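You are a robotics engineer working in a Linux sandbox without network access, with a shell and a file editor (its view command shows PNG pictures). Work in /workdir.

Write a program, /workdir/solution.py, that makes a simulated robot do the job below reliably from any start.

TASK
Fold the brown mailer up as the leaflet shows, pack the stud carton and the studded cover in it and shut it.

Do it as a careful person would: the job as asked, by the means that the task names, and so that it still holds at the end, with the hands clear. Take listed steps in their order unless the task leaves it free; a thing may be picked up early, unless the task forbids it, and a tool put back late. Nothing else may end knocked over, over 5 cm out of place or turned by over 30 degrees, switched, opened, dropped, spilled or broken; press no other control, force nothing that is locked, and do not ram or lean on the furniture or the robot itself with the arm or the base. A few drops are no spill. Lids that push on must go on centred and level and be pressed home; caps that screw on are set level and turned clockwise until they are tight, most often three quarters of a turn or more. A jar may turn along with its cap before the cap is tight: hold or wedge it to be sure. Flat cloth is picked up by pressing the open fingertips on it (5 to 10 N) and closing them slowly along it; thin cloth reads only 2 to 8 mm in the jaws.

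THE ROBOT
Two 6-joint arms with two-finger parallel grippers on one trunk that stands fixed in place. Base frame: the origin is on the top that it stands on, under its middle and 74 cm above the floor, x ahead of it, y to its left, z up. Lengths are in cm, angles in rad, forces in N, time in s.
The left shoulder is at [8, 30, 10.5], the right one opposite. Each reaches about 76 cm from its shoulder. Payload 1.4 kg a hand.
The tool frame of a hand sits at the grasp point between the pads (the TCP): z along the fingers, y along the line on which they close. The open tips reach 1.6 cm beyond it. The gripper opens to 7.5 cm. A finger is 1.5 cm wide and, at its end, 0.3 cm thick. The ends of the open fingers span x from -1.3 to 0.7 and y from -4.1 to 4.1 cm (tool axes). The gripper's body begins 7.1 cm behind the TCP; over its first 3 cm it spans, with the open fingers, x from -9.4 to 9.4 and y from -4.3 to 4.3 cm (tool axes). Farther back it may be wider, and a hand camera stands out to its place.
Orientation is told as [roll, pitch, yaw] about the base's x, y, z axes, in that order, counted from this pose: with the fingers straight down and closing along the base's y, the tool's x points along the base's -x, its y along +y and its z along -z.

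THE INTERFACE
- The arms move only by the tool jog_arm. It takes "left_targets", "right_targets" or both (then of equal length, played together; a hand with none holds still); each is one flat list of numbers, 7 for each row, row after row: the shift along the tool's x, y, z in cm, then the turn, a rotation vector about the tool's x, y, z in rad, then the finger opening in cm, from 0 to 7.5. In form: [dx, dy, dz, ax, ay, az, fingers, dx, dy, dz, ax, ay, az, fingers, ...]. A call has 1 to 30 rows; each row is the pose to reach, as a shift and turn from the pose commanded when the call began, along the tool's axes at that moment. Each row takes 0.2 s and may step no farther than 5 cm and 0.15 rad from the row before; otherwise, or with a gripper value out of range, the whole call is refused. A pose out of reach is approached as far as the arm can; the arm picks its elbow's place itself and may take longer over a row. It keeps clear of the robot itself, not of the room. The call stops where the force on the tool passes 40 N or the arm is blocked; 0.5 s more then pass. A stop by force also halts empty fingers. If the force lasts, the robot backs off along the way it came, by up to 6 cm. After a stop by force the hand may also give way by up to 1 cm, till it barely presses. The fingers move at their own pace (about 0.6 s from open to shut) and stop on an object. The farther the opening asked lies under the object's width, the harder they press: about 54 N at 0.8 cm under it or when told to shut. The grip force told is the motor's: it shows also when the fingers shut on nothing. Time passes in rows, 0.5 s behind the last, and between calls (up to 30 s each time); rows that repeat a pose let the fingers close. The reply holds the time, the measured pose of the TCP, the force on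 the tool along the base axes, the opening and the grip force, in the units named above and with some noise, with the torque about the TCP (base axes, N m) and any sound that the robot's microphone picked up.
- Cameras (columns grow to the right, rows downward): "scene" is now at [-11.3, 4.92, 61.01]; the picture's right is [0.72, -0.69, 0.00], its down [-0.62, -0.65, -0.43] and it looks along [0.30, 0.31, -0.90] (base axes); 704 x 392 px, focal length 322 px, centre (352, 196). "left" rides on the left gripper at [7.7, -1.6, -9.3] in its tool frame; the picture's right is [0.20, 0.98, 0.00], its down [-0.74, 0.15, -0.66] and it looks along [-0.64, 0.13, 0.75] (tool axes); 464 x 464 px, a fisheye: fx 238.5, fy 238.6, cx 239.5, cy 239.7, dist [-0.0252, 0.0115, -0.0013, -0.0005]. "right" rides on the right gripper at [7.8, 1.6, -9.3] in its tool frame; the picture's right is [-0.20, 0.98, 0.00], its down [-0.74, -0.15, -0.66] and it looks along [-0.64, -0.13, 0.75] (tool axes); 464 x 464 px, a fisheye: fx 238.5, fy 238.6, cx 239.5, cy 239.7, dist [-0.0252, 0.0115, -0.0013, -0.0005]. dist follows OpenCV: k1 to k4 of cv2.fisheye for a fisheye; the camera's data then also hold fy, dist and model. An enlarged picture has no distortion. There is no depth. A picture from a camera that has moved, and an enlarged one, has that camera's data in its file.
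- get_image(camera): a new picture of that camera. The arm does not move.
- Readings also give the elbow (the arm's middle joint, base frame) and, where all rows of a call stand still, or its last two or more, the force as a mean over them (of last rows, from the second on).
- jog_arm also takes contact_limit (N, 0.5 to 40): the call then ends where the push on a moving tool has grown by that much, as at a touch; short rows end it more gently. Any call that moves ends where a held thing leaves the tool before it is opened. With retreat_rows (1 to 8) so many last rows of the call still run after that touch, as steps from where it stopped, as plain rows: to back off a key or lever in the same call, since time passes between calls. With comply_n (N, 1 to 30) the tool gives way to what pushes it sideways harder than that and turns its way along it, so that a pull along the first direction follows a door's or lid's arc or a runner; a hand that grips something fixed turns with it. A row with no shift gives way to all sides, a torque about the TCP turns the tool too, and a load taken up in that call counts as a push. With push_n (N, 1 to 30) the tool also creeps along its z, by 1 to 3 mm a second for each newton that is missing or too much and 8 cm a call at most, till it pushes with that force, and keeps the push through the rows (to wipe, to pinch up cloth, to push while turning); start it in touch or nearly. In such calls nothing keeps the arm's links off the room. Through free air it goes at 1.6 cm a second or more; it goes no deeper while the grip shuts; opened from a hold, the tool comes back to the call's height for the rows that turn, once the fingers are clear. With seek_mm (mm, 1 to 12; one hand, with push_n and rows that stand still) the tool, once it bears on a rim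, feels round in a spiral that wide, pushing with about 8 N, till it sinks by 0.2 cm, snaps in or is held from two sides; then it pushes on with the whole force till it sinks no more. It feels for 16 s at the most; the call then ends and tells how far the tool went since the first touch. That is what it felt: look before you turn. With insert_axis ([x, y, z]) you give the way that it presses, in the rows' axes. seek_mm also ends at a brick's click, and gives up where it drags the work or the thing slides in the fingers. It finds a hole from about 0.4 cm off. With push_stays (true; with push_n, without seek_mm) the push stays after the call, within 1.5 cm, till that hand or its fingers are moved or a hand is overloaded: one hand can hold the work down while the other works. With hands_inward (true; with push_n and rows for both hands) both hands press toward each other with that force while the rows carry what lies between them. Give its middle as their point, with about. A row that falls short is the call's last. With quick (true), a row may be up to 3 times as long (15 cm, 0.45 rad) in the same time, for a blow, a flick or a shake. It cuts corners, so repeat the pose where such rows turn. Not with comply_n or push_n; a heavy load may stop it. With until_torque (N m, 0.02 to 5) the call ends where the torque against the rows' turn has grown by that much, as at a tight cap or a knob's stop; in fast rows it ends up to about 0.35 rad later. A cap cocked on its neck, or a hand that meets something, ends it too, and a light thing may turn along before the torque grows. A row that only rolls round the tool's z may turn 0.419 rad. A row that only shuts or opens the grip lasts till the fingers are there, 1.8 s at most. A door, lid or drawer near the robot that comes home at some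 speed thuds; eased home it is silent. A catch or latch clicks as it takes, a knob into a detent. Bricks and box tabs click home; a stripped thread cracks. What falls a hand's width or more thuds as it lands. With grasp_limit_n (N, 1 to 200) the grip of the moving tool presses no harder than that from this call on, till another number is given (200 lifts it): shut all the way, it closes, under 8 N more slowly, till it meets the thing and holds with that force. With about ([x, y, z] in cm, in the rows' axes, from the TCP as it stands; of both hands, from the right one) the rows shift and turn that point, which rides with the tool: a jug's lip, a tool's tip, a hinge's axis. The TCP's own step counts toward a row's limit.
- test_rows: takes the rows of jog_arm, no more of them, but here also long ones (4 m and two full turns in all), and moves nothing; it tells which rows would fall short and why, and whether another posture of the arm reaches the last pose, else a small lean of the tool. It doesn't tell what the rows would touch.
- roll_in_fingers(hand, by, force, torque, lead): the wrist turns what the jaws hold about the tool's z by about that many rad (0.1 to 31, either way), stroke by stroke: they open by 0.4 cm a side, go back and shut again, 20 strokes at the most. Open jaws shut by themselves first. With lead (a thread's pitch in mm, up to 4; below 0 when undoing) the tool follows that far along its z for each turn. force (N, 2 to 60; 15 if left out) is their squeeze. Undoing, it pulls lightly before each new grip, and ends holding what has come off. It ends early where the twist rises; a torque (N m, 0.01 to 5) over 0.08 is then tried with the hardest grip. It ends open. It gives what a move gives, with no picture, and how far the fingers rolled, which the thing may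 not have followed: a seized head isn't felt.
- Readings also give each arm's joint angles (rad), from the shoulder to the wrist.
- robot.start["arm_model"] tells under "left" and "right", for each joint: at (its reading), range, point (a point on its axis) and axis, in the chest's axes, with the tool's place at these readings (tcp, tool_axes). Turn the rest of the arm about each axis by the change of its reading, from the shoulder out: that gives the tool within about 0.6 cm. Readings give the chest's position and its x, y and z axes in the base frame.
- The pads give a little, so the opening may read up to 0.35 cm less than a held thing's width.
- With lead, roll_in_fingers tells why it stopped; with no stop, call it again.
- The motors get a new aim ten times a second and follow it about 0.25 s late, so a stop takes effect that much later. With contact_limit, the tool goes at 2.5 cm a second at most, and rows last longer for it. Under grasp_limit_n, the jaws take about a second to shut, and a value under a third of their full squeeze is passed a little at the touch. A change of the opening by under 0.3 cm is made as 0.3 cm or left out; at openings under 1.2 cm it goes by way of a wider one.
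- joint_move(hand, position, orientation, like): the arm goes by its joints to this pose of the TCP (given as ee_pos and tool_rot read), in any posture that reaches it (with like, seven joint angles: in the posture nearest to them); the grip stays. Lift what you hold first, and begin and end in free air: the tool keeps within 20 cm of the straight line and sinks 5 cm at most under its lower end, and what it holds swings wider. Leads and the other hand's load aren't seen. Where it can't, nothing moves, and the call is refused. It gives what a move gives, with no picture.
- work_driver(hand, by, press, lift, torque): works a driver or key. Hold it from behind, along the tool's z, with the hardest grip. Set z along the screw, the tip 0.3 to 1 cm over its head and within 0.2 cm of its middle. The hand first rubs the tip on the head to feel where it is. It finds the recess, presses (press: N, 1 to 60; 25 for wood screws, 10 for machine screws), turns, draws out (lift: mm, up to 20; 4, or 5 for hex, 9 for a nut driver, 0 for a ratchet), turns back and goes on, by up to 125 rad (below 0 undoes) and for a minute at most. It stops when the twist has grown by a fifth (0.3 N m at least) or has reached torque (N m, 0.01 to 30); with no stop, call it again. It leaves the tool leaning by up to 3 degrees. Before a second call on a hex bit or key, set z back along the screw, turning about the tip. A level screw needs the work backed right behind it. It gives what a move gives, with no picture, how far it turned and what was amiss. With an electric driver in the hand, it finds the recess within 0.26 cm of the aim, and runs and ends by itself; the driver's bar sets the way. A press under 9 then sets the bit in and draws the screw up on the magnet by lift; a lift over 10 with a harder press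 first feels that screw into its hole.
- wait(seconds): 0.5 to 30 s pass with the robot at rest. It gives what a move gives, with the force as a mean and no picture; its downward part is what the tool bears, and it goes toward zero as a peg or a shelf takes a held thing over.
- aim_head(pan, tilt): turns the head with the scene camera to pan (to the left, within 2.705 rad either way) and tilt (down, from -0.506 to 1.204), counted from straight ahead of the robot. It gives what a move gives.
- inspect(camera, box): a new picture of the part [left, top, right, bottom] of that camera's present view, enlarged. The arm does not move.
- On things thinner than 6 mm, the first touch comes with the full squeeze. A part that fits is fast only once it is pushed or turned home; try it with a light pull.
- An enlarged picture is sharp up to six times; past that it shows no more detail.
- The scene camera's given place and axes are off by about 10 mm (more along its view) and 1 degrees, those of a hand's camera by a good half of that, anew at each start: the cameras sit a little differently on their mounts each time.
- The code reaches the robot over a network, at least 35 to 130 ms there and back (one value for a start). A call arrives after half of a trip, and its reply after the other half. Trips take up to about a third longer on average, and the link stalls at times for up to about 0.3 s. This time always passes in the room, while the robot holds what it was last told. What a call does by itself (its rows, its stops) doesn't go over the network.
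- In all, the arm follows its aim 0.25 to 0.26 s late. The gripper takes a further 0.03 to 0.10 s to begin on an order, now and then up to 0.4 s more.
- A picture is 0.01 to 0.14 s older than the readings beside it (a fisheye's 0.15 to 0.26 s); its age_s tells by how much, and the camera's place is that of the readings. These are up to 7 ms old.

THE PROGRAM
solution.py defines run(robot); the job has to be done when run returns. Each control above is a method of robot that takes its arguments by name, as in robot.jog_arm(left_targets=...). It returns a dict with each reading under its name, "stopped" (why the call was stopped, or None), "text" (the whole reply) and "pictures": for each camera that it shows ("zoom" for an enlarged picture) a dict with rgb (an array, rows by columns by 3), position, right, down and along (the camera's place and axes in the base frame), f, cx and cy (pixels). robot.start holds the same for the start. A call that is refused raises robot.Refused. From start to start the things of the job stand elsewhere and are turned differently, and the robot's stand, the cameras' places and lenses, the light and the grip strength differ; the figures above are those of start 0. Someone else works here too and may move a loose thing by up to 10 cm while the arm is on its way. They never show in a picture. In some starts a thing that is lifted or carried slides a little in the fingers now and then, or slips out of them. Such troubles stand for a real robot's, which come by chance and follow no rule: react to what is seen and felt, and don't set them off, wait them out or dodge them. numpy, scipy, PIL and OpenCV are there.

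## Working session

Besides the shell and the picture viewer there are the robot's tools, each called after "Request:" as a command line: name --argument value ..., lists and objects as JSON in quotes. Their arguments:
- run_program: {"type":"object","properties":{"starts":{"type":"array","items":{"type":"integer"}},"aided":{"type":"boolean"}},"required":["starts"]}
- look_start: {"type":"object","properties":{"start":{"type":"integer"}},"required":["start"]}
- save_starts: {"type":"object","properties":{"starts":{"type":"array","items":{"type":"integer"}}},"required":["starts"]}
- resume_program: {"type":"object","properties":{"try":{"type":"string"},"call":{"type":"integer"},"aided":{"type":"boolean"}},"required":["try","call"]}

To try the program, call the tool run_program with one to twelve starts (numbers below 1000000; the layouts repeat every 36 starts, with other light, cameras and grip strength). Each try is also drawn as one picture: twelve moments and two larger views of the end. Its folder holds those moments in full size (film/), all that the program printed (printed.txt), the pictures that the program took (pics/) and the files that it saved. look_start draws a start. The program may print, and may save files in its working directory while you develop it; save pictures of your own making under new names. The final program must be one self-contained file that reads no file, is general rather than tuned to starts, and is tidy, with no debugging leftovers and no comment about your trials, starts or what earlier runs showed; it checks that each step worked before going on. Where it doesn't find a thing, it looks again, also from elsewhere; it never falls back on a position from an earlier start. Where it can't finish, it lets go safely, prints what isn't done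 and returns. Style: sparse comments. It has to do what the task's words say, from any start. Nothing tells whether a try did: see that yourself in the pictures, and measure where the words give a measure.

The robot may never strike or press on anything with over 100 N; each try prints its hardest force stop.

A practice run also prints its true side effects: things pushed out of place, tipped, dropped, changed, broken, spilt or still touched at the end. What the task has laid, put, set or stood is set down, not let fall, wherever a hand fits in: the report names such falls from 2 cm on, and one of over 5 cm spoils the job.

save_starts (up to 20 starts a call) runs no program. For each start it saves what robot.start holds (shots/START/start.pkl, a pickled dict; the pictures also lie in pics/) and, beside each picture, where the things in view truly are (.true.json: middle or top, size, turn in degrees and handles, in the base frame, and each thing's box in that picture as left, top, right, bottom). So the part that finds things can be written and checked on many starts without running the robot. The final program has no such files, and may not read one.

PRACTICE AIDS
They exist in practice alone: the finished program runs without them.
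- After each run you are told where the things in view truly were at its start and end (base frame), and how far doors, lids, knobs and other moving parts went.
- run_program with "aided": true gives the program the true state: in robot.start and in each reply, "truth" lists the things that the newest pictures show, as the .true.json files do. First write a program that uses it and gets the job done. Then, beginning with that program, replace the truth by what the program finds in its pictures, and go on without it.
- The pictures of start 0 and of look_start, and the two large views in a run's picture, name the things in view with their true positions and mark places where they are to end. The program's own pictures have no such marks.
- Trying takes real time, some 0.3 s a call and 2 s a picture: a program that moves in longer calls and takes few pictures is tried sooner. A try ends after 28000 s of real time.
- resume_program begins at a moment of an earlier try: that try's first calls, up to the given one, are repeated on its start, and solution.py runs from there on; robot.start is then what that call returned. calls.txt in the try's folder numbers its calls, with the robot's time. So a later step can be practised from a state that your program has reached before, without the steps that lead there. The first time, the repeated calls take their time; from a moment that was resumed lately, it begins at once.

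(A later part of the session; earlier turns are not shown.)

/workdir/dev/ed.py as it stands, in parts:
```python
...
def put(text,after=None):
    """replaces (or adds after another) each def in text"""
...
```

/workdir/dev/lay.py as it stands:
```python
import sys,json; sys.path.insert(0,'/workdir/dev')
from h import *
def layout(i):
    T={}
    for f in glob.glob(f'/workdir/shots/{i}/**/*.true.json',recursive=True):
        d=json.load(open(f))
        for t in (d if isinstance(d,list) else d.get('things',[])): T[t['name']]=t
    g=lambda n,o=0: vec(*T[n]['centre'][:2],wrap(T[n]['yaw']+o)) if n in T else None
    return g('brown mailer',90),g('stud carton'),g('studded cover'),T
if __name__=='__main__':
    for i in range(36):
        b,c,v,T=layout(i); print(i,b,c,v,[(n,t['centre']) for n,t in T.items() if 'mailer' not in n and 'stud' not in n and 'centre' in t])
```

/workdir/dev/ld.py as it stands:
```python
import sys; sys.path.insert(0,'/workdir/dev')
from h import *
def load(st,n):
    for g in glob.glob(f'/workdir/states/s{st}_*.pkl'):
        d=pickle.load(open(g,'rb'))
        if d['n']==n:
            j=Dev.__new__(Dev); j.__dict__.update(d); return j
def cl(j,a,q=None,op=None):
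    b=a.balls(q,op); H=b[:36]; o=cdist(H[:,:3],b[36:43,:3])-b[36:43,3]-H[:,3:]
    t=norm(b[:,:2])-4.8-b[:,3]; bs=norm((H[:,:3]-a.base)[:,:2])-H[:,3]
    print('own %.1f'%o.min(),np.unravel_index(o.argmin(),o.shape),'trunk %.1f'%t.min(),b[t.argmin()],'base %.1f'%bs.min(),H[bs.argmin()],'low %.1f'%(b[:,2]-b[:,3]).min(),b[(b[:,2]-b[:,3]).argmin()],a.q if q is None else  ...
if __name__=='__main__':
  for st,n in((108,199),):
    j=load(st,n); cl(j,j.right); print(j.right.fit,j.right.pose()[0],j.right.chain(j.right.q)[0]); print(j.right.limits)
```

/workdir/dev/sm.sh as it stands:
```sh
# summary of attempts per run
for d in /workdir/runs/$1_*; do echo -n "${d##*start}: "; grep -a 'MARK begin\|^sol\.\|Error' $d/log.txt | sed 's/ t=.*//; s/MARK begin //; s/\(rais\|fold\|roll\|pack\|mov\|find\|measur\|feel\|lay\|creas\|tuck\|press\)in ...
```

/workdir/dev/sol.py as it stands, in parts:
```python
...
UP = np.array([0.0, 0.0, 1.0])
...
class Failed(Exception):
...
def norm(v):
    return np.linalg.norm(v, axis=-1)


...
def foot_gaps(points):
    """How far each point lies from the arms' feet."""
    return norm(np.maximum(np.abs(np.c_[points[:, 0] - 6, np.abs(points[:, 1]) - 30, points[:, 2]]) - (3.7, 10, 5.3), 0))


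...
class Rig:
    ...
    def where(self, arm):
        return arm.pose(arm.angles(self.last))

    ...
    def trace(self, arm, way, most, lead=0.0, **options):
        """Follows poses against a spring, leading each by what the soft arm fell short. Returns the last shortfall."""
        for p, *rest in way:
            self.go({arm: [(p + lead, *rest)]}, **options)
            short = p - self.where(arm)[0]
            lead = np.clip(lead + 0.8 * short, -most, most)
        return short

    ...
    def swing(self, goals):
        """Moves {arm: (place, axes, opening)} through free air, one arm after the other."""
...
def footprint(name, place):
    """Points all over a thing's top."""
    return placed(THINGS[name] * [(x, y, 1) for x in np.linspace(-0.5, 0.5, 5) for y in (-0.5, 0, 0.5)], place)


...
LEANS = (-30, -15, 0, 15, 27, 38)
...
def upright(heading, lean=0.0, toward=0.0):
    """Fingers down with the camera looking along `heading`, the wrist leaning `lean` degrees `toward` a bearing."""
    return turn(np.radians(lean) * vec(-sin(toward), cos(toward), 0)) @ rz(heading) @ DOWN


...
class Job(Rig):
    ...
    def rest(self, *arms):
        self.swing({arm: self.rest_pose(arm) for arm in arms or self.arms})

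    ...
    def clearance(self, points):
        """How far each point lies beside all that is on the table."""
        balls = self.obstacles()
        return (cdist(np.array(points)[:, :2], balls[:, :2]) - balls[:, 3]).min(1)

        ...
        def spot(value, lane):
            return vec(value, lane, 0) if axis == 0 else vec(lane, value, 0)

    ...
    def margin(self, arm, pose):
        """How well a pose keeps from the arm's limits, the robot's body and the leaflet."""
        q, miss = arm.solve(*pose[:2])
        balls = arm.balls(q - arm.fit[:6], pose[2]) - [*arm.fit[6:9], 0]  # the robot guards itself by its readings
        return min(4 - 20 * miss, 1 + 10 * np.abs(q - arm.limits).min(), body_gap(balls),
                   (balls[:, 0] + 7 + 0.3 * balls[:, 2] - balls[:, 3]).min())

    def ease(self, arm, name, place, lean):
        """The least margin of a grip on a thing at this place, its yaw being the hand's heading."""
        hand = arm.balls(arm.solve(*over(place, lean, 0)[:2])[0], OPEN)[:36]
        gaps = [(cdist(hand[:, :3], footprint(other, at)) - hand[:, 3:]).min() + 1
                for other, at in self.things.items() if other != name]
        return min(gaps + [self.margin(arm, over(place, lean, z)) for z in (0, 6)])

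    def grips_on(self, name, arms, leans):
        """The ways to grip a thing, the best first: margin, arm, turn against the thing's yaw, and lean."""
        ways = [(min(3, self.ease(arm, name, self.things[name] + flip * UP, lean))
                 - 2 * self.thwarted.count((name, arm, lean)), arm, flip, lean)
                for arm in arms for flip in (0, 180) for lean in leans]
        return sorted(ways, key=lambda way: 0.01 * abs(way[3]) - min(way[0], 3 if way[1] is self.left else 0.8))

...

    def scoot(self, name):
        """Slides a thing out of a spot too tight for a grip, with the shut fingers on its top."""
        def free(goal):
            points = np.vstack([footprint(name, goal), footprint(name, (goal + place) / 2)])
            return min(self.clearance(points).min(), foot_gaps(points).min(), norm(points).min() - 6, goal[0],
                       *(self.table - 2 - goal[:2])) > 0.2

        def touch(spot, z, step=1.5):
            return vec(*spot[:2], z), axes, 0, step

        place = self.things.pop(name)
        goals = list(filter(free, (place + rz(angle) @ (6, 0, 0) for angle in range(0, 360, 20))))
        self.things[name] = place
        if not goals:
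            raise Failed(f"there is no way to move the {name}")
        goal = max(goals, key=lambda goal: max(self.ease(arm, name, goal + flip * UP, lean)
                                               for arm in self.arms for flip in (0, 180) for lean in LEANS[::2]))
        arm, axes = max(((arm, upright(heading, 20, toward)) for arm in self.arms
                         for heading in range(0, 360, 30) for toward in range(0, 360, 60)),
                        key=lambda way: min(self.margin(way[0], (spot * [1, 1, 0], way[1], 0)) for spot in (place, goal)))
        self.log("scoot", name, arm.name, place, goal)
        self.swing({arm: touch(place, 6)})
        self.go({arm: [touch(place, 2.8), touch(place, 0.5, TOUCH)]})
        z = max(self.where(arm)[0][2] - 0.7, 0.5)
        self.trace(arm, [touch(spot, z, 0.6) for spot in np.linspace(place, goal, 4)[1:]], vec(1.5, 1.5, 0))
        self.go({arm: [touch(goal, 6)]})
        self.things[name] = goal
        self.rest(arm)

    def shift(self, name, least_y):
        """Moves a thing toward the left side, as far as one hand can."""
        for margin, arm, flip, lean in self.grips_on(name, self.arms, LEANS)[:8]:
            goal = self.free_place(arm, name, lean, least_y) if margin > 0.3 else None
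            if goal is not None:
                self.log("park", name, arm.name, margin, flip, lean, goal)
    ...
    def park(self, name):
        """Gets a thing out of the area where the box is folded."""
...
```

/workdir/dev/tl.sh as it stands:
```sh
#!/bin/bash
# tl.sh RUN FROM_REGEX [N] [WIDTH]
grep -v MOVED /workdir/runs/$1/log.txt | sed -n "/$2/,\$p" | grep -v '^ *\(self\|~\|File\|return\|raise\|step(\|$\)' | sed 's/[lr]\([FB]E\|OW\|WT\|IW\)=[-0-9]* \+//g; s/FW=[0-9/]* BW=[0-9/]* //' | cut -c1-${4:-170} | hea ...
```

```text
truly, at the start (base frame, cm): brown mailer middle [28.5, -24.1, 0.2], turned 91.0 degrees; stud carton middle [6.6, 10.4, 1.0], turned -171.0 degrees; brown mailer inside top [28.1, -24.1, 0.3], turned 91.0 degrees; studded cover middle [18.7, 18.7, 0.9], turned 89.0 degrees; brown mailer front wall middle [37.7, -24.0, 0.2], turned to 0.0 degrees (shut 90.0, open 0.0); brown mailer left front ear middle [37.7, -37.2, 0.2], turned to -0.0 degrees (shut 90.0, open 0.0); brown mailer left outer wall middle [28.7, -38.0, 0.2], turned to 0.0 degrees (shut 90.0, open 0.0); brown mailer left wall top middle [28.7, -41.4, 0.2], turned to 0.0 degrees (shut 90.0, open 0.0); brown mailer right front ear middle [37.4, -10.8, 0.2], turned to -0.0 degrees (shut 90.0, open 0.0); brown mailer left inner wall middle [28.8, -44.7, 0.2], turned to 0.0 degrees (shut 90.0, open 0.0); brown mailer back wall middle [19.3, -24.2, 0.2], turned to -0.0 degrees (shut 90.0, open 0.0); brown mailer left back ear middle [19.6, -37.5, 0.2], turned to 0.0 degrees (shut 90.0, open 0.0); brown mailer right outer wall middle [28.3, -10.2, 0.2], turned to 0.0 degrees (shut 90.0, open 0.0); brown mailer right wall top middle [28.3, -6.8, 0.2], turned to 0.0 degrees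 (shut 90.0, open 0.0); brown mailer right back ear middle [19.2, -11.0, 0.2], turned to 0.0 degrees (shut 90.0, open 0.0); brown mailer right inner wall middle [28.2, -3.5, 0.2], turned to 0.0 degrees (shut 90.0, open 0.0)
truly, at the end (base frame, cm): brown mailer middle [24.4, -4.3, 0.2], turned -72.0 degrees; studded cover middle [23.7, -0.3, 1.2], turned 19.0 degrees; brown mailer right wall top middle [27.7, -14.2, 6.3], turned to 79.9 degrees (shut 90.0, open 0.0); brown mailer right outer wall middle [27.8, -14.6, 3.2], turned to 89.6 degrees (shut 90.0, open 0.0); brown mailer right inner wall middle [27.6, -13.9, 3.4], turned to 99.3 degrees (shut 90.0, open 0.0); brown mailer left wall top middle [21.0, 5.7, 6.3], turned to 80.7 degrees (shut 90.0, open 0.0); brown mailer front wall middle [18.5, -6.2, 3.2], turned to 89.2 degrees (shut 90.0, open 0.0); brown mailer left outer wall middle [20.9, 6.0, 3.2], turned to 89.6 degrees (shut 90.0, open 0.0); brown mailer lid middle [24.4, -4.2, 6.0], turned to 91.0 degrees (shut 90.0, open 0.0); brown mailer left inner wall middle [21.1, 5.4, 3.4], turned to 98.5 degrees (shut 90.0, open 0.0); brown mailer left lid wing middle [21.3, 5.0, 3.8], turned to 89.5 degrees (shut 90.0, open 0.0); brown mailer back wall middle [30.1, -2.3, 3.2], turned to 91.2 degrees (shut 90.0, open 0.0)
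truly, parts that move: brown mailer front wall turns from 90 (shut) to 0 (open) degrees: 0 at the start, 0 to 142.3 on the way, 89.2 at the end; brown mailer left front ear turns from 90 (shut) to 0 (open) degrees: -0 at the start, -12.7 to 144 on the way, 89.5 at the end; brown mailer left outer wall turns from 90 (shut) to 0 (open) degrees: 0 at the start, -0.4 to 93.4 on the way, 89.6 at the end; brown mailer left wall top turns from 90 (shut) to 0 (open) degrees: 0 at the start, 0 to 99.2 on the way, 80.7 at the end; brown mailer right front ear turns from 90 (shut) to 0 (open) degrees: -0 at the start, -12.7 to 148.1 on the way, 89.5 at the end; brown mailer left inner wall turns from 90 (shut) to 0 (open) degrees: 0 at the start, 0 to 108.4 on the way, 98.5 at the end; brown mailer back wall turns from 90 (shut) to 0 (open) degrees: -0 at the start, -0.8 to 137.9 on the way, 91.2 at the end; brown mailer left back ear turns from 90 (shut) to 0 (open) degrees: 0 at the start, -23.6 to 146.8 on the way, 89.6 at the end

start 153: the program ran to its end; ended at 1126 s after 550 calls; force stops 0; side effects: none; picture: runs/102_start153/film.png
truly, at the start (base frame, cm): brown mailer middle [18.9, -11.0, 0.2], turned -158.0 degrees; stud carton middle [27.0, 32.0, 1.0], turned -154.0 degrees; brown mailer inside top [19.0, -11.4, 0.3], turned -158.0 degrees; studded cover middle [15.5, 12.9, 0.9], turned 127.0 degrees; brown mailer left lid wing middle [36.8, -23.6, 0.2], turned to 0.0 degrees (shut 90.0, open 0.0); brown mailer tuck flap middle [28.9, -36.0, 0.2], turned to -0.0 degrees (shut 90.0, open 0.0); brown mailer lid middle [25.6, -28.0, 0.2], turned to -0.0 degrees (shut 90.0, open 0.0); brown mailer left back ear middle [34.6,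 -14.5, 0.2], turned to 0.0 degrees (shut 90.0, open 0.0); brown mailer back wall middle [22.3, -19.6, 0.2], turned to -0.0 degrees (shut 90.0, open 0.0); brown mailer left outer wall middle [31.8, -5.9, 0.2], turned to 0.0 degrees (shut 90.0, open 0.0); brown mailer right lid wing middle [14.6, -32.5, 0.2], turned to 0.0 degrees (shut 90.0, open 0.0); brown mailer left wall top middle [35.0, -4.6, 0.2], turned to 0.0 degrees (shut 90.0, open 0.0); brown mailer left inner wall middle [38.1, -3.4, 0.2], turned to 0.0 degrees (shut 90.0, open 0.0); brown mailer left front ear middle [27.8, 2.3, 0.2], turned to -0.0 degrees (shut 90.0, open 0.0); brown mailer right back ear middle [10.0, -24.3, 0.2], turned to 0.0 degrees (shut 90.0, open 0.0); brown mailer right outer wall middle [6.0, -16.1, 0.2], turned to 0.0 degrees (shut 90.0, open 0.0)
truly, at the end (base frame, cm): brown mailer middle [24.5, -4.8, 0.2], turned -72.0 degrees; studded cover middle [24.3, -0.7, 1.2], turned 18.0 degrees; brown mailer right wall top middle [27.8, -14.8, 6.3], turned to 80.7 degrees (shut 90.0, open 0.0); brown mailer right outer wall middle [27.9, -15.1, 3.2], turned to 89.6 degrees (shut 90.0, open 0.0); brown mailer right inner wall middle [27.7, -14.4, 3.4], turned to 98.5 degrees (shut 90.0, open 0.0); brown mailer front wall middle [18.6, -6.7, 3.2], turned to 89.1 degrees (shut 90.0, open 0.0); brown mailer left wall top middle [21.3, 5.2, 6.3], turned to 80.4 degrees (shut 90.0, open 0.0); brown mailer lid middle [24.5, -4.7, 6.0], turned to 90.9 degrees (shut 90.0, open 0.0); brown mailer left outer wall middle [21.1, 5.6, 3.2], turned to 89.6 degrees (shut 90.0, open 0.0); brown mailer left inner wall middle [21.4, 4.9, 3.4], turned to 98.9 degrees (shut 90.0, open 0.0); brown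 mailer left lid wing middle [21.5, 4.4, 3.8], turned to 91.4 degrees (shut 90.0, open 0.0); brown mailer back wall middle [30.3, -2.9, 3.2], turned to 91.2 degrees (shut 90.0, open 0.0)
truly, parts that move: brown mailer left lid wing turns from 90 (shut) to 0 (open) degrees: 0 at the start, 0 to 155.4 on the way, 91.4 at the end; brown mailer tuck flap turns from 90 (shut) to 0 (open) degrees: -0 at the start, -1 to 141.9 on the way, 88.7 at the end; brown mailer lid turns from 90 (shut) to 0 (open) degrees: -0 at the start, -5.8 to 91 on the way, 90.9 at the end; brown mailer left back ear turns from 90 (shut) to 0 (open) degrees: 0 at the start, -23.1 to 145.7 on the way, 89.6 at the end; brown mailer back wall turns from 90 (shut) to 0 (open) degrees: -0 at the start, -1.2 to 138.1 on the way, 91.2 at the end; brown mailer left outer wall turns from 90 (shut) to 0 (open) degrees: 0 at the start, -0.5 to 93.7 on the way, 89.6 at the end; brown mailer right lid wing turns from 90 (shut) to 0 (open) degrees: 0 at the start, -19.9 to 155.5 on the way, 91.3 at the end; brown mailer left wall top turns from 90 (shut) to 0 (open) degrees: 0 at the start, 0 to 99.5 on the way, 80.4 at the end

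start 154: the program ran to its end; ended at 1306 s after 624 calls; force stops 0; side effects: none; picture: runs/102_start154/film.png
truly, at the start (base frame, cm): brown mailer middle [17.2, 2.7, 0.2], turned 125.0 degrees; stud carton middle [25.6, 35.0, 1.0], turned -15.0 degrees; brown mailer inside top [16.9, 2.4, 0.3], turned 125.0 degrees; studded cover middle [18.9, 45.4, 0.9], turned -97.0 degrees; brown mailer left inner wall middle [28.9, -14.3, 0.2], turned to 0.0 degrees (shut 90.0, open 0.0); brown mailer left wall top middle [27.0, -11.6, 0.2], turned to 0.0 degrees (shut 90.0, open 0.0); brown mailer left outer wall middle [25.1, -8.8, 0.2], turned to 0.0 degrees (shut 90.0, open 0.0); brown mailer left front ear middle [32.2, -3.1, 0.2], turned to -0.0 degrees (shut 90.0, open 0.0); brown mailer left back ear middle [17.2, -13.4, 0.2], turned to 0.0 degrees (shut 90.0, open 0.0); brown mailer left lid wing middle [8.9, -17.6, 0.2], turned to 0.0 degrees (shut 90.0, open 0.0); brown mailer front wall middle [24.8, 7.9, 0.2], turned to 0.0 degrees (shut 90.0, open 0.0); brown mailer back wall middle [9.6, -2.6, 0.2], turned to -0.0 degrees (shut 90.0, open 0.0)
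truly, at the end (base frame, cm): brown mailer middle [24.1, -4.3, 0.2], turned -71.0 degrees; studded cover middle [23.8, -0.7, 1.2], turned -163.0 degrees; brown mailer right wall top middle [27.5, -14.3, 6.3], turned to 80.5 degrees (shut 90.0, open 0.0); brown mailer right outer wall middle [27.6, -14.6, 3.2], turned to 89.6 degrees (shut 90.0, open 0.0); brown mailer right inner wall middle [27.4, -13.9, 3.4], turned to 98.8 degrees (shut 90.0, open 0.0); brown mailer left wall top middle [20.8, 5.6, 6.3], turned to 85.9 degrees (shut 90.0, open 0.0); brown mailer left outer wall middle [20.7, 6.0, 3.2], turned to 89.6 degrees (shut 90.0, open 0.0); brown mailer front wall middle [18.3, -6.3, 3.2], turned to 89.2 degrees (shut 90.0, open 0.0); brown mailer tuck flap middle [18.6, -6.2, 3.1], turned to 88.6 degrees (shut 90.0, open 0.0); brown mailer lid middle [24.2, -4.3, 6.0], turned to 91.0 degrees (shut 90.0, open 0.0); brown mailer left lid wing middle [21.1, 4.8, 3.8], turned to 90.7 degrees (shut 90.0, open 0.0)
truly, parts that move: brown mailer left inner wall turns from 90 (shut) to 0 (open) degrees: 0 at the start, 0 to 106 on the way, 93.4 at the end; brown mailer left wall top turns from 90 (shut) to 0 (open) degrees: 0 at the start, -0.2 to 99.6 on the way, 85.9 at the end; brown mailer left outer wall turns from 90 (shut) to 0 (open) degrees: 0 at the start, -8.2 to 94 on the way, 89.6 at the end; brown mailer left front ear turns from 90 (shut) to 0 (open) degrees: -0 at the start, -8.8 to 147.1 on the way, 89.5 at the end; brown mailer left back ear turns from 90 (shut) to 0 (open) degrees: 0 at the start, -21.6 to 145.9 on the way, 89.5 at the end; brown mailer left lid wing turns from 90 (shut) to 0 (open) degrees: 0 at the start, 0 to 154.1 on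 the way, 90.7 at the end; brown mailer front wall turns from 90 (shut) to 0 (open) degrees: 0 at the start, 0 to 140.4 on the way, 89.2 at the end; brown mailer back wall turns from 90 (shut) to 0 (open) degrees: -0 at the start, -1.2 to 137.6 on the way, 91.2 at the end
```

```bash
cd /workdir && bash dev/sm.sh 102 2>&1 | cut -c1-260
```

```text
125: 
144: 
145: 
146: 
147: [518] creas tuck flap AGAIN[531]; 
148: 
149: 
150: 
153: 
154: 
168: [81] mov cover aside !there is no way to move the cover;  AGAIN[95];  !there is no way to move the cover;  AGAIN[96];  !there is no way to move the cover;  AGAIN[97];  !there is no way to move the cover;  !it did not work in four attempts; 
172: 
```

```bash
cd /workdir && bash dev/tl.sh 102_start168 "finding the cover" 30 220; grep MOVED runs/102_start168/log.txt | head -5; bash dev/tl.sh 102_start147 "creasing the tuck" 12; python dev/st.py '102_*' "creasing the tuck" LID,rWG,FLAP "turned" | grep turned | cut -c1-100
```

```text
[31] MARK begin finding the cover t=43 box [  23.2  -36.6 -155. ]  
[33] cover scene 0.34 [ 30.02  61.64 310.  ] err 30.2 79.4 -75
[36] cover scene 0.92 [ -0.04 -17.62  25.  ] err 0.2 0.2 0
[39] LOOK 0.026 err [ 0.3  -0.15  0.02] moved [-0.    0.01 -0.02]  0.2s
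[39] MARK begin feeling for the table's edges t=52 box [  23.2  -36.6 -155. ]  
     l p [42.92 32.07 -1.04] dp [-0.08  0.07  0.16] dR [-0.  -0.1  0.2] F [0.3, 0.4, 0.6] op 0.0
     l p [37.26 32.03 -0.48] dp [-0.24  0.03  0.72] dR [-0.1 -0.1  0.4] F [-1.2, -1.7, 8.5] op 0.0
     l p [40.08 31.98 -1.1 ] dp [-0.17 -0.02  0.1 ] dR [-0.1 -0.3  0.1] F [0.0, 0.1, 1.9] op 0.0
     l p [38.75 32.03 -1.05] dp [-0.12  0.03  0.15] dR [-0.2 -0.1  0.3] F [0.6, -0.1, 1.1] op 0.0
     l p [37.9  31.99 -0.46] dp [-0.29 -0.01  0.73] dR [-0.2 -0.   0.4] F [-1.5, -0.8, 10.1] op 0.0
     l p [30.04 37.09 -1.35] dp [ 0.04  0.09 -0.15] dR [ 0.1  0.2 -0. ] F [-0.2, -0.2, 2.0] op 0.0
     l p [30.08 33.53  0.58] dp [0.08 0.03 1.77] dR [ 0.3 -0.4 -0.4] F [1.1, 1.0, 13.4] op 0.0
     l p [30.08 35.38 -1.23] dp [ 0.08  0.13 -0.04] dR [ 0.3 -0.  -0.2] F [0.4, -0.5, 2.5] op 0.0
     l p [30.12 34.5   0.57] dp [0.12 0.12 1.77] dR [ 0.4 -0.2 -0.4] F [5.6, 2.0, 15.3] op 0.0
[62] LOOK 0.026 err [ 0.3  -0.12  0.1 ] moved [-0.    0.03  0.08]  0.2s
[62] MARK table [37.69 33.88] t=98 box [  23.2  -36.6 -155. ]  
[62] MARK begin moving the carton aside t=98 box [  23.2  -36.6 -155. ]  
[62] park carton left 3 0 0 [30. 31. 60.]
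[65] hand carton 0.9481151700019836 [23.26  7.86 40.  ] err -0.1 1.9 -2
     l p [22.51  7.46 -0.06] dp [-0.14  0.39 -0.03] dR [1.2 0.  0.1] F [1.0, -0.1, 4.1] op 5.02
     l p [30.06 31.07  0.11] dp [0.08 0.42 0.44] dR [ 1.2 -0.2  0.2] F [0.3, 2.2, 5.2] op 4.99
[78] carton scene 0.96 [30.48 32.26 61.  ] err 0.1 0.4 0
[81] LOOK 0.027 err [ 0.28 -0.11  0.17] moved [-0.02  0.01  0.07]  0.2s
[81] MARK begin moving the cover aside t=126 box [  23.2  -36.6 -155. ]  
[81] scoot cover left [ -0.04 -17.62  25.  ] [  2.96 -12.42  25.  ]
[92] cover scene 0.91 [ -4.1  -23.84  28.  ] err 0.1 0.1 0
[92] FAILED empt
sol.Failed: there is no way to move the cover
[95] LOOK 0.027 err [ 0.29 -0.07  0.24] moved [0.02 0.03 0.06]  0.2s
[95] MARK begin moving the cover aside t=155 box [  23.2  -36.6 -155. ]  
[518] MARK begin creasing the tuck flap t=1011 box [28.1  5.6 -7. ]  LID=2 FLAP=64
[520] LOOK 0.003 err [-0.08  0.04  0.75] moved [-0.08 -0.16 -0.25] LID=1/2 FLAP=63/64 0.4s
[522] clasped tip [ 1.81  7.49 19.4 ] F[-1.7, -1.8, 0.6] op 0.22 box [28.   5.8 -7. ]  LID=2 FLAP=69
[527] turned tip [ 3.1   7.57 14.51] F[-1.6, 1.1, 1.4] op 0.24 box [28.4  6.  -5. ]  LID=5 rWG=-18 FLAP=140
   [529] TIGHT arms 15.4 trunk 13.1 own 1.8
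[531] LOOK 0.009 err [0.01 0.08 1.28] moved [0.09 0.13 0.53] LID=1/1 FLAP=74/83 1.1s
[531] MARK begin creasing the tuck flap t=1048 box [28.   5.9 -7. ]  rWG=-7 FLAP=83
[533] LOOK 0.006 err [-0.03  0.07  1.55] moved [-0.03 -0.03  0.55] LID=2/1 FLAP=74/83 0.4s
[535] clasped tip [ 1.42  7.47 19.37] F[-1.4, -0.3, -0.2] op 0.22 box [28.   5.9 -7. ]  rWG=-7 FLAP=74
[540] turned tip [ 3.24  7.57 14.61] F[-1.8, 1.3, -0.3] op 0.22 box [28.5  5.9 -5. ] tilt 1 LID=2 rWG=-19 FLAP=142
[544] LOOK 0.010 err [-0.02  0.09  1.59] moved [0.11 0.12 0.04] LID=1/1 FLAP=83/85 0.8s
[544] MARK begin folding the right wing t=1085 box [28.1  6.  -7. ]  rWG=-8 FLAP=85
   turned 3.1 7.7 14.7 op 0.24 LID=4 rWG=-16 FLAP=138
   turned 3.2 7.6 14.9 op 0.22 LID=5 rWG=-18 FLAP=140
   turned 2.9 7.6 15.0 op 0.23 LID=5 rWG=-18 FLAP=140
   turned 3.4 7.5 14.8 op 0.24 LID=3 rWG=-19 FLAP=141
   turned 3.1 7.6 14.5 op 0.24 LID=5 rWG=-18 FLAP=140
   turned 3.2 7.6 14.6 op 0.22 LID=2 rWG=-19 FLAP=142
   turned 3.3 7.6 14.8 op 0.22 LID=3 rWG=-18 FLAP=139
   turned 3.3 7.5 14.7 op 0.25 LID=4 rWG=-19 FLAP=140
   turned 2.8 7.6 14.5 op 0.25 LID=3 rWG=-22 FLAP=140
   turned 3.4 7.5 14.8 op 0.22 LID=3 rWG=-20 FLAP=142
   turned 3.0 7.5 14.6 op 0.23 LID=4 rWG=-21 FLAP=141
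   turned 2.9 7.5 14.6 op 0.21 LID=4 rWG=-16 FLAP=141
```

View /workdir/runs/102_start168/film.png

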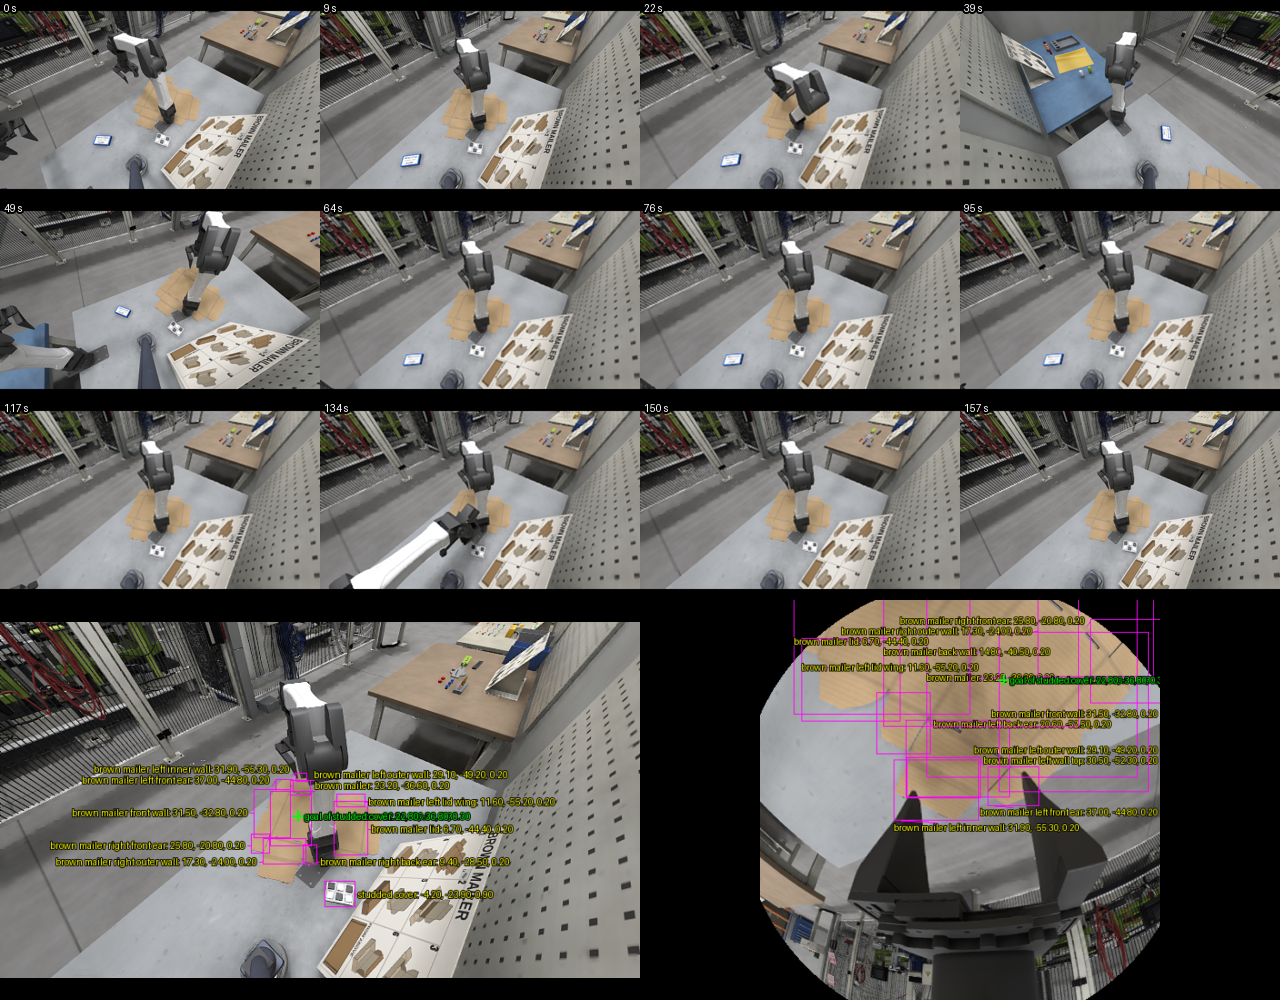

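```bash
cd /workdir && cat dev/t_park.py; cat > /tmp/t4.py <<'E'
import sys; sys.path.insert(0,'/workdir/dev')
from h import *
from ld import load
j=load(168,95); p=j.things['cover']; print(p, j.right.limits)
W=[(round(j.margin(a,(p*[1,1,0]+1.5*UP,upright(h,l,t),0)),1),a.name,h,l,t) for a in j.arms for h in range(0,360,30) for l in (20,40) for t in range(0,360,30)]
print(sorted(W)[-8:])
print([(round(w[0],1),w[1].name,*w[2:]) for w in j.grips_on('cover',j.arms,LEANS)[:3]])
E
python /tmp/t4.py
```

```text
import sys; sys.path.insert(0,'/workdir/dev')
from lay import *
S0=pickle.load(open('/workdir/shots/0/start.pkl','rb'))
class Rb: start=S0
class P(Job):
    def swing(s,g): pass
    def where(s,a): return [vec(0,0,1.5)]
    def trace(s,*a): pass
    def log(s,*a): s.out.append(f'SCOOT {a[2:]}' if a[0]=='scoot' else f'{a[1][:3]} {a[2][0]} m{a[3]:.1f} l{a[5]} ->{a[6]}')
    def locate_thing(s,n): pass
    def go(s,w,**k):
        (a,way),=w.items(); pts=np.array([x[0] for x in way]); s.out.append(f'(max {pts[:,0].max():.0f},{pts[:,1].max():.0f} m{min(s.margin(a,x) for x in way):.1f})')
    def transfer(s,arm,n,flip,lean,goal,gate=None): s.haul(arm,n,lean,s.things[n]+[0,0,flip],goal); s.things[n]=goal+np.random.normal(0,[.3,.3,2])
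for i in (map(int,sys.argv[1:]) if sys.argv[1:] else range(36)):
    j=P(Rb); j.out=[]; j.box,c,v,_=layout(i); j.things=dict(carton=c,cover=v); j.table=vec(35,max(33.5 if i in(14,17,24,34) else 35 if i in(2,15,16,18,28,29,33) else 40,c[1]+3,v[1]+3)); t=time.time()
    try:
        for n in sorted(THINGS,key=lambda n:-j.things[n][1]): j.park(n)
        j.box=vec(28,-4,0)
        for n in THINGS:
            if j.grips_on(n,[j.left],[36])[0][0]<1: j.shift(n,14)
            m,_,f,l=j.grips_on(n,[j.left],[36])[0]; j.out.append(f'P{m:.1f}'); j.haul(j.left,n,36,j.things[n]+[0,0,f],vec(28,14.5,0)); j.things[n]=vec(28,-8,0)
    except Failed as e: j.out.append('FAILED '+str(e))
    print(i,*j.out,'%.0fs'%(time.time()-t))Traceback (most recent call last):
  File "/tmp/t4.py", line 4, in <module>
    j=load(168,95); p=j.things['cover']; print(p, j.right.limits)
                      ^^^^^^^^
AttributeError: 'NoneType' object has no attribute 'things'
```

```bash
cd /workdir && sed -i 's/load(168,95)/load(168,98) or load(168,97) or load(168,81)/; s/p=j.things\[.cover.\]/p=j.things["cover"]=vec(-4.1,-23.8,28)/' /tmp/t4.py && python /tmp/t4.py; python - <<'E'
import sys; sys.path.insert(0,'/workdir/dev')
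from lay import *
for i in range(36):
    b,c,v,l=layout(i); print(i,b.round(),c[:2].round(),v[:2].round(),l if l is None else np.round(l), end=' | ' if i%2==0 else '\n')
E
```

```text
[ -4.1 -23.8  28. ] [[-2.56 -1.52  0.05 -1.52  0.05 -2.04]
 [ 3.    2.04  3.03  1.52  3.09  2.04]]
[(np.float64(-0.5), 'right', 210, 40, 60), (np.float64(-0.2), 'right', 90, 20, 60), (np.float64(-0.1), 'right', 180, 40, 60), (np.float64(0.0), 'left', 270, 40, 60), (np.float64(0.3), 'left', 210, 40, 30), (np.float64(0.3), 'left', 240, 40, 60), (np.float64(0.6), 'left', 300, 20, 60), (np.float64(0.7), 'right', 90, 20, 90)]
[(np.float64(-1.8), 'left', 180, 38), (np.float64(-2.2), 'right', 180, 15), (np.float64(-2.6), 'right', 180, 27)]AttributeError: 'dict' object has no attribute 'rint'

The above exception was the direct cause of the following exception:

Traceback (most recent call last):
  File "<stdin>", line 4, in <module>
TypeError: loop of ufunc does not support argument 0 of type dict which has no callable rint method
```

```bash
cd /workdir && cat > /tmp/e1.py <<'E'
import sys; sys.path.insert(0,'/workdir/dev')
from ed import *
put('''
    def scoot(self, name):
        """Slides a thing out of a spot too tight for a grip, with the shut fingers on its top."""
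        def room(spot):
            points = footprint(name, spot)
            return min(self.clearance(points).min(), foot_gaps(points).min(), norm(points).min() - 6, spot[0],
                       *(self.table - 2 - spot[:2]))

        def handiness(spot):
            return max(self.ease(arm, name, spot + flip * UP, lean)
                       for arm in self.arms for flip in (0, 180) for lean in LEANS[::2])

        def touch(spot, z, step=1.5):
            return vec(*spot[:2], z), axes, 0, step

        place = self.things.pop(name)
        goals = [place + rz(angle) @ (far, 0, 0) for far in (6, 11) for angle in range(0, 360, 20)]
        goals = [goal for goal in goals if room(goal) > 0.2 and room((goal + place) / 2) > min(0.2, room(place) - 0.3)]
        self.things[name] = place
        if not goals:
            raise Failed(f"there is no way to move the {name}")
        goal = max(goals, key=lambda goal: min(handiness(goal), 2.5) - 0.1 * norm(goal - place))
        arm, axes = max(((arm, upright(heading, 20, toward)) for arm in self.arms
                         for heading in range(0, 360, 30) for toward in range(0, 360, 30)),
                        key=lambda way: min(self.margin(way[0], (vec(*spot[:2], 1.5), way[1], 0)) for spot in (place, goal)))
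        self.log("scoot", name, arm.name, place, goal)
        self.swing({arm: touch(place, 6)})
        self.go({arm: [touch(place, 2.8), touch(place, 0.5, TOUCH)]})
        z = max(self.where(arm)[0][2] - 0.7, 0.5)
        self.trace(arm, [touch(spot, z, 0.6) for spot in np.linspace(place, goal, 5)[1:]], vec(1.5, 1.5, 0))
        self.go({arm: [touch(goal, 6)]})
        self.things[name] = goal
        self.rest(arm)
''')
E
python /tmp/e1.py; cat > dev/t_mc.py <<'E'
import sys; sys.path.insert(0,'/workdir/dev')
a=sys.argv[1:]; sys.argv[1:]=['0']
import io,contextlib
with contextlib.redirect_stdout(io.StringIO()): from t_park import *
rng=np.random.default_rng(int(a[0])); t0=time.time(); N=F=0
while time.time()-t0<float(a[1]):
    i=rng.integers(36); j=P(Rb); j.out=[]; j.box,c,v,_=layout(i); j.things=dict(carton=c,cover=v); j.table=vec(max(38,c[0]+4,v[0]+4),max(34.5 if i in(14,17,24,34) else 36 if i in(2,15,16,18,28,29,33) else 42,c[1]+5,v[1]+5))
    n=['carton','cover'][rng.integers(2)]; p=j.things.pop(n)
    for _ in range(100):
        g=p+rz(rng.uniform(0,360))@vec(rng.uniform(5,10),0,rng.uniform(-10,10)); f=footprint(n,g)
        if j.clearance(f).min()>0 and norm(f).min()>6 and g[0]>-6 and (f[:,:2]<j.table).all() and foot_gaps(f).min()>0: break
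    j.things[n]=g; N+=1
    try:
        for m in sorted(THINGS,key=lambda n:-j.things[n][1]): j.park(m)
        j.box=vec(28,-4,0); j.folds={k:90 for k in PANELS if k not in('floor','lid','flap') and k[0]!='wing'}
        for m in THINGS:
            for _ in range(6):
                e,_,f,l=j.grips_on(m,[j.left],[36])[0]
                if e>=1: break
                j.shift(m,14)
            else: raise Failed('pack loop')
            j.things[m]=vec(28,-8,0)
    except Failed as e: F+=1; print(i,n,g,'FAILED',e,str([o for o in j.out if o[0]!='('][:4])[:260],flush=True); continue
    if any('SCOOT' in o for o in j.out): print(i,n,g,'scoots',sum('SCOOT' in o for o in j.out),flush=True)
print(N,F)
E
(OMP_NUM_THREADS=1 python dev/t_mc.py 1 240 > /tmp/mc1 2>&1 &  OMP_NUM_THREADS=1 python dev/t_mc.py 2 240 > /tmp/mc2 2>&1; wait); cat /tmp/mc1 /tmp/mc2
```

```text
25 cover [ -4.84  37.94 122.83] scoots 1
24 cover [ -4.53 -20.53  28.47] scoots 1
25 cover [ -2.5   39.85 121.68] scoots 1
71 0
31 carton [ 11.95  42.49 -71.52] scoots 1
25 carton [  27.87   39.01 -123.62] scoots 1
0 cover [ -0.23  44.97 -67.55] scoots 1
24 cover [ -1.75 -10.53  32.83] scoots 1
6 carton [   3.17   14.63 -177.99] scoots 1
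24 cover [-1.15 -9.18 16.18] scoots 1
24 carton [  31.9     3.41 -145.38] scoots 1
25 carton [  19.46   29.7  -128.92] scoots 1
35 cover [ 15.55  36.4  -69.36] scoots 1
66 0
```

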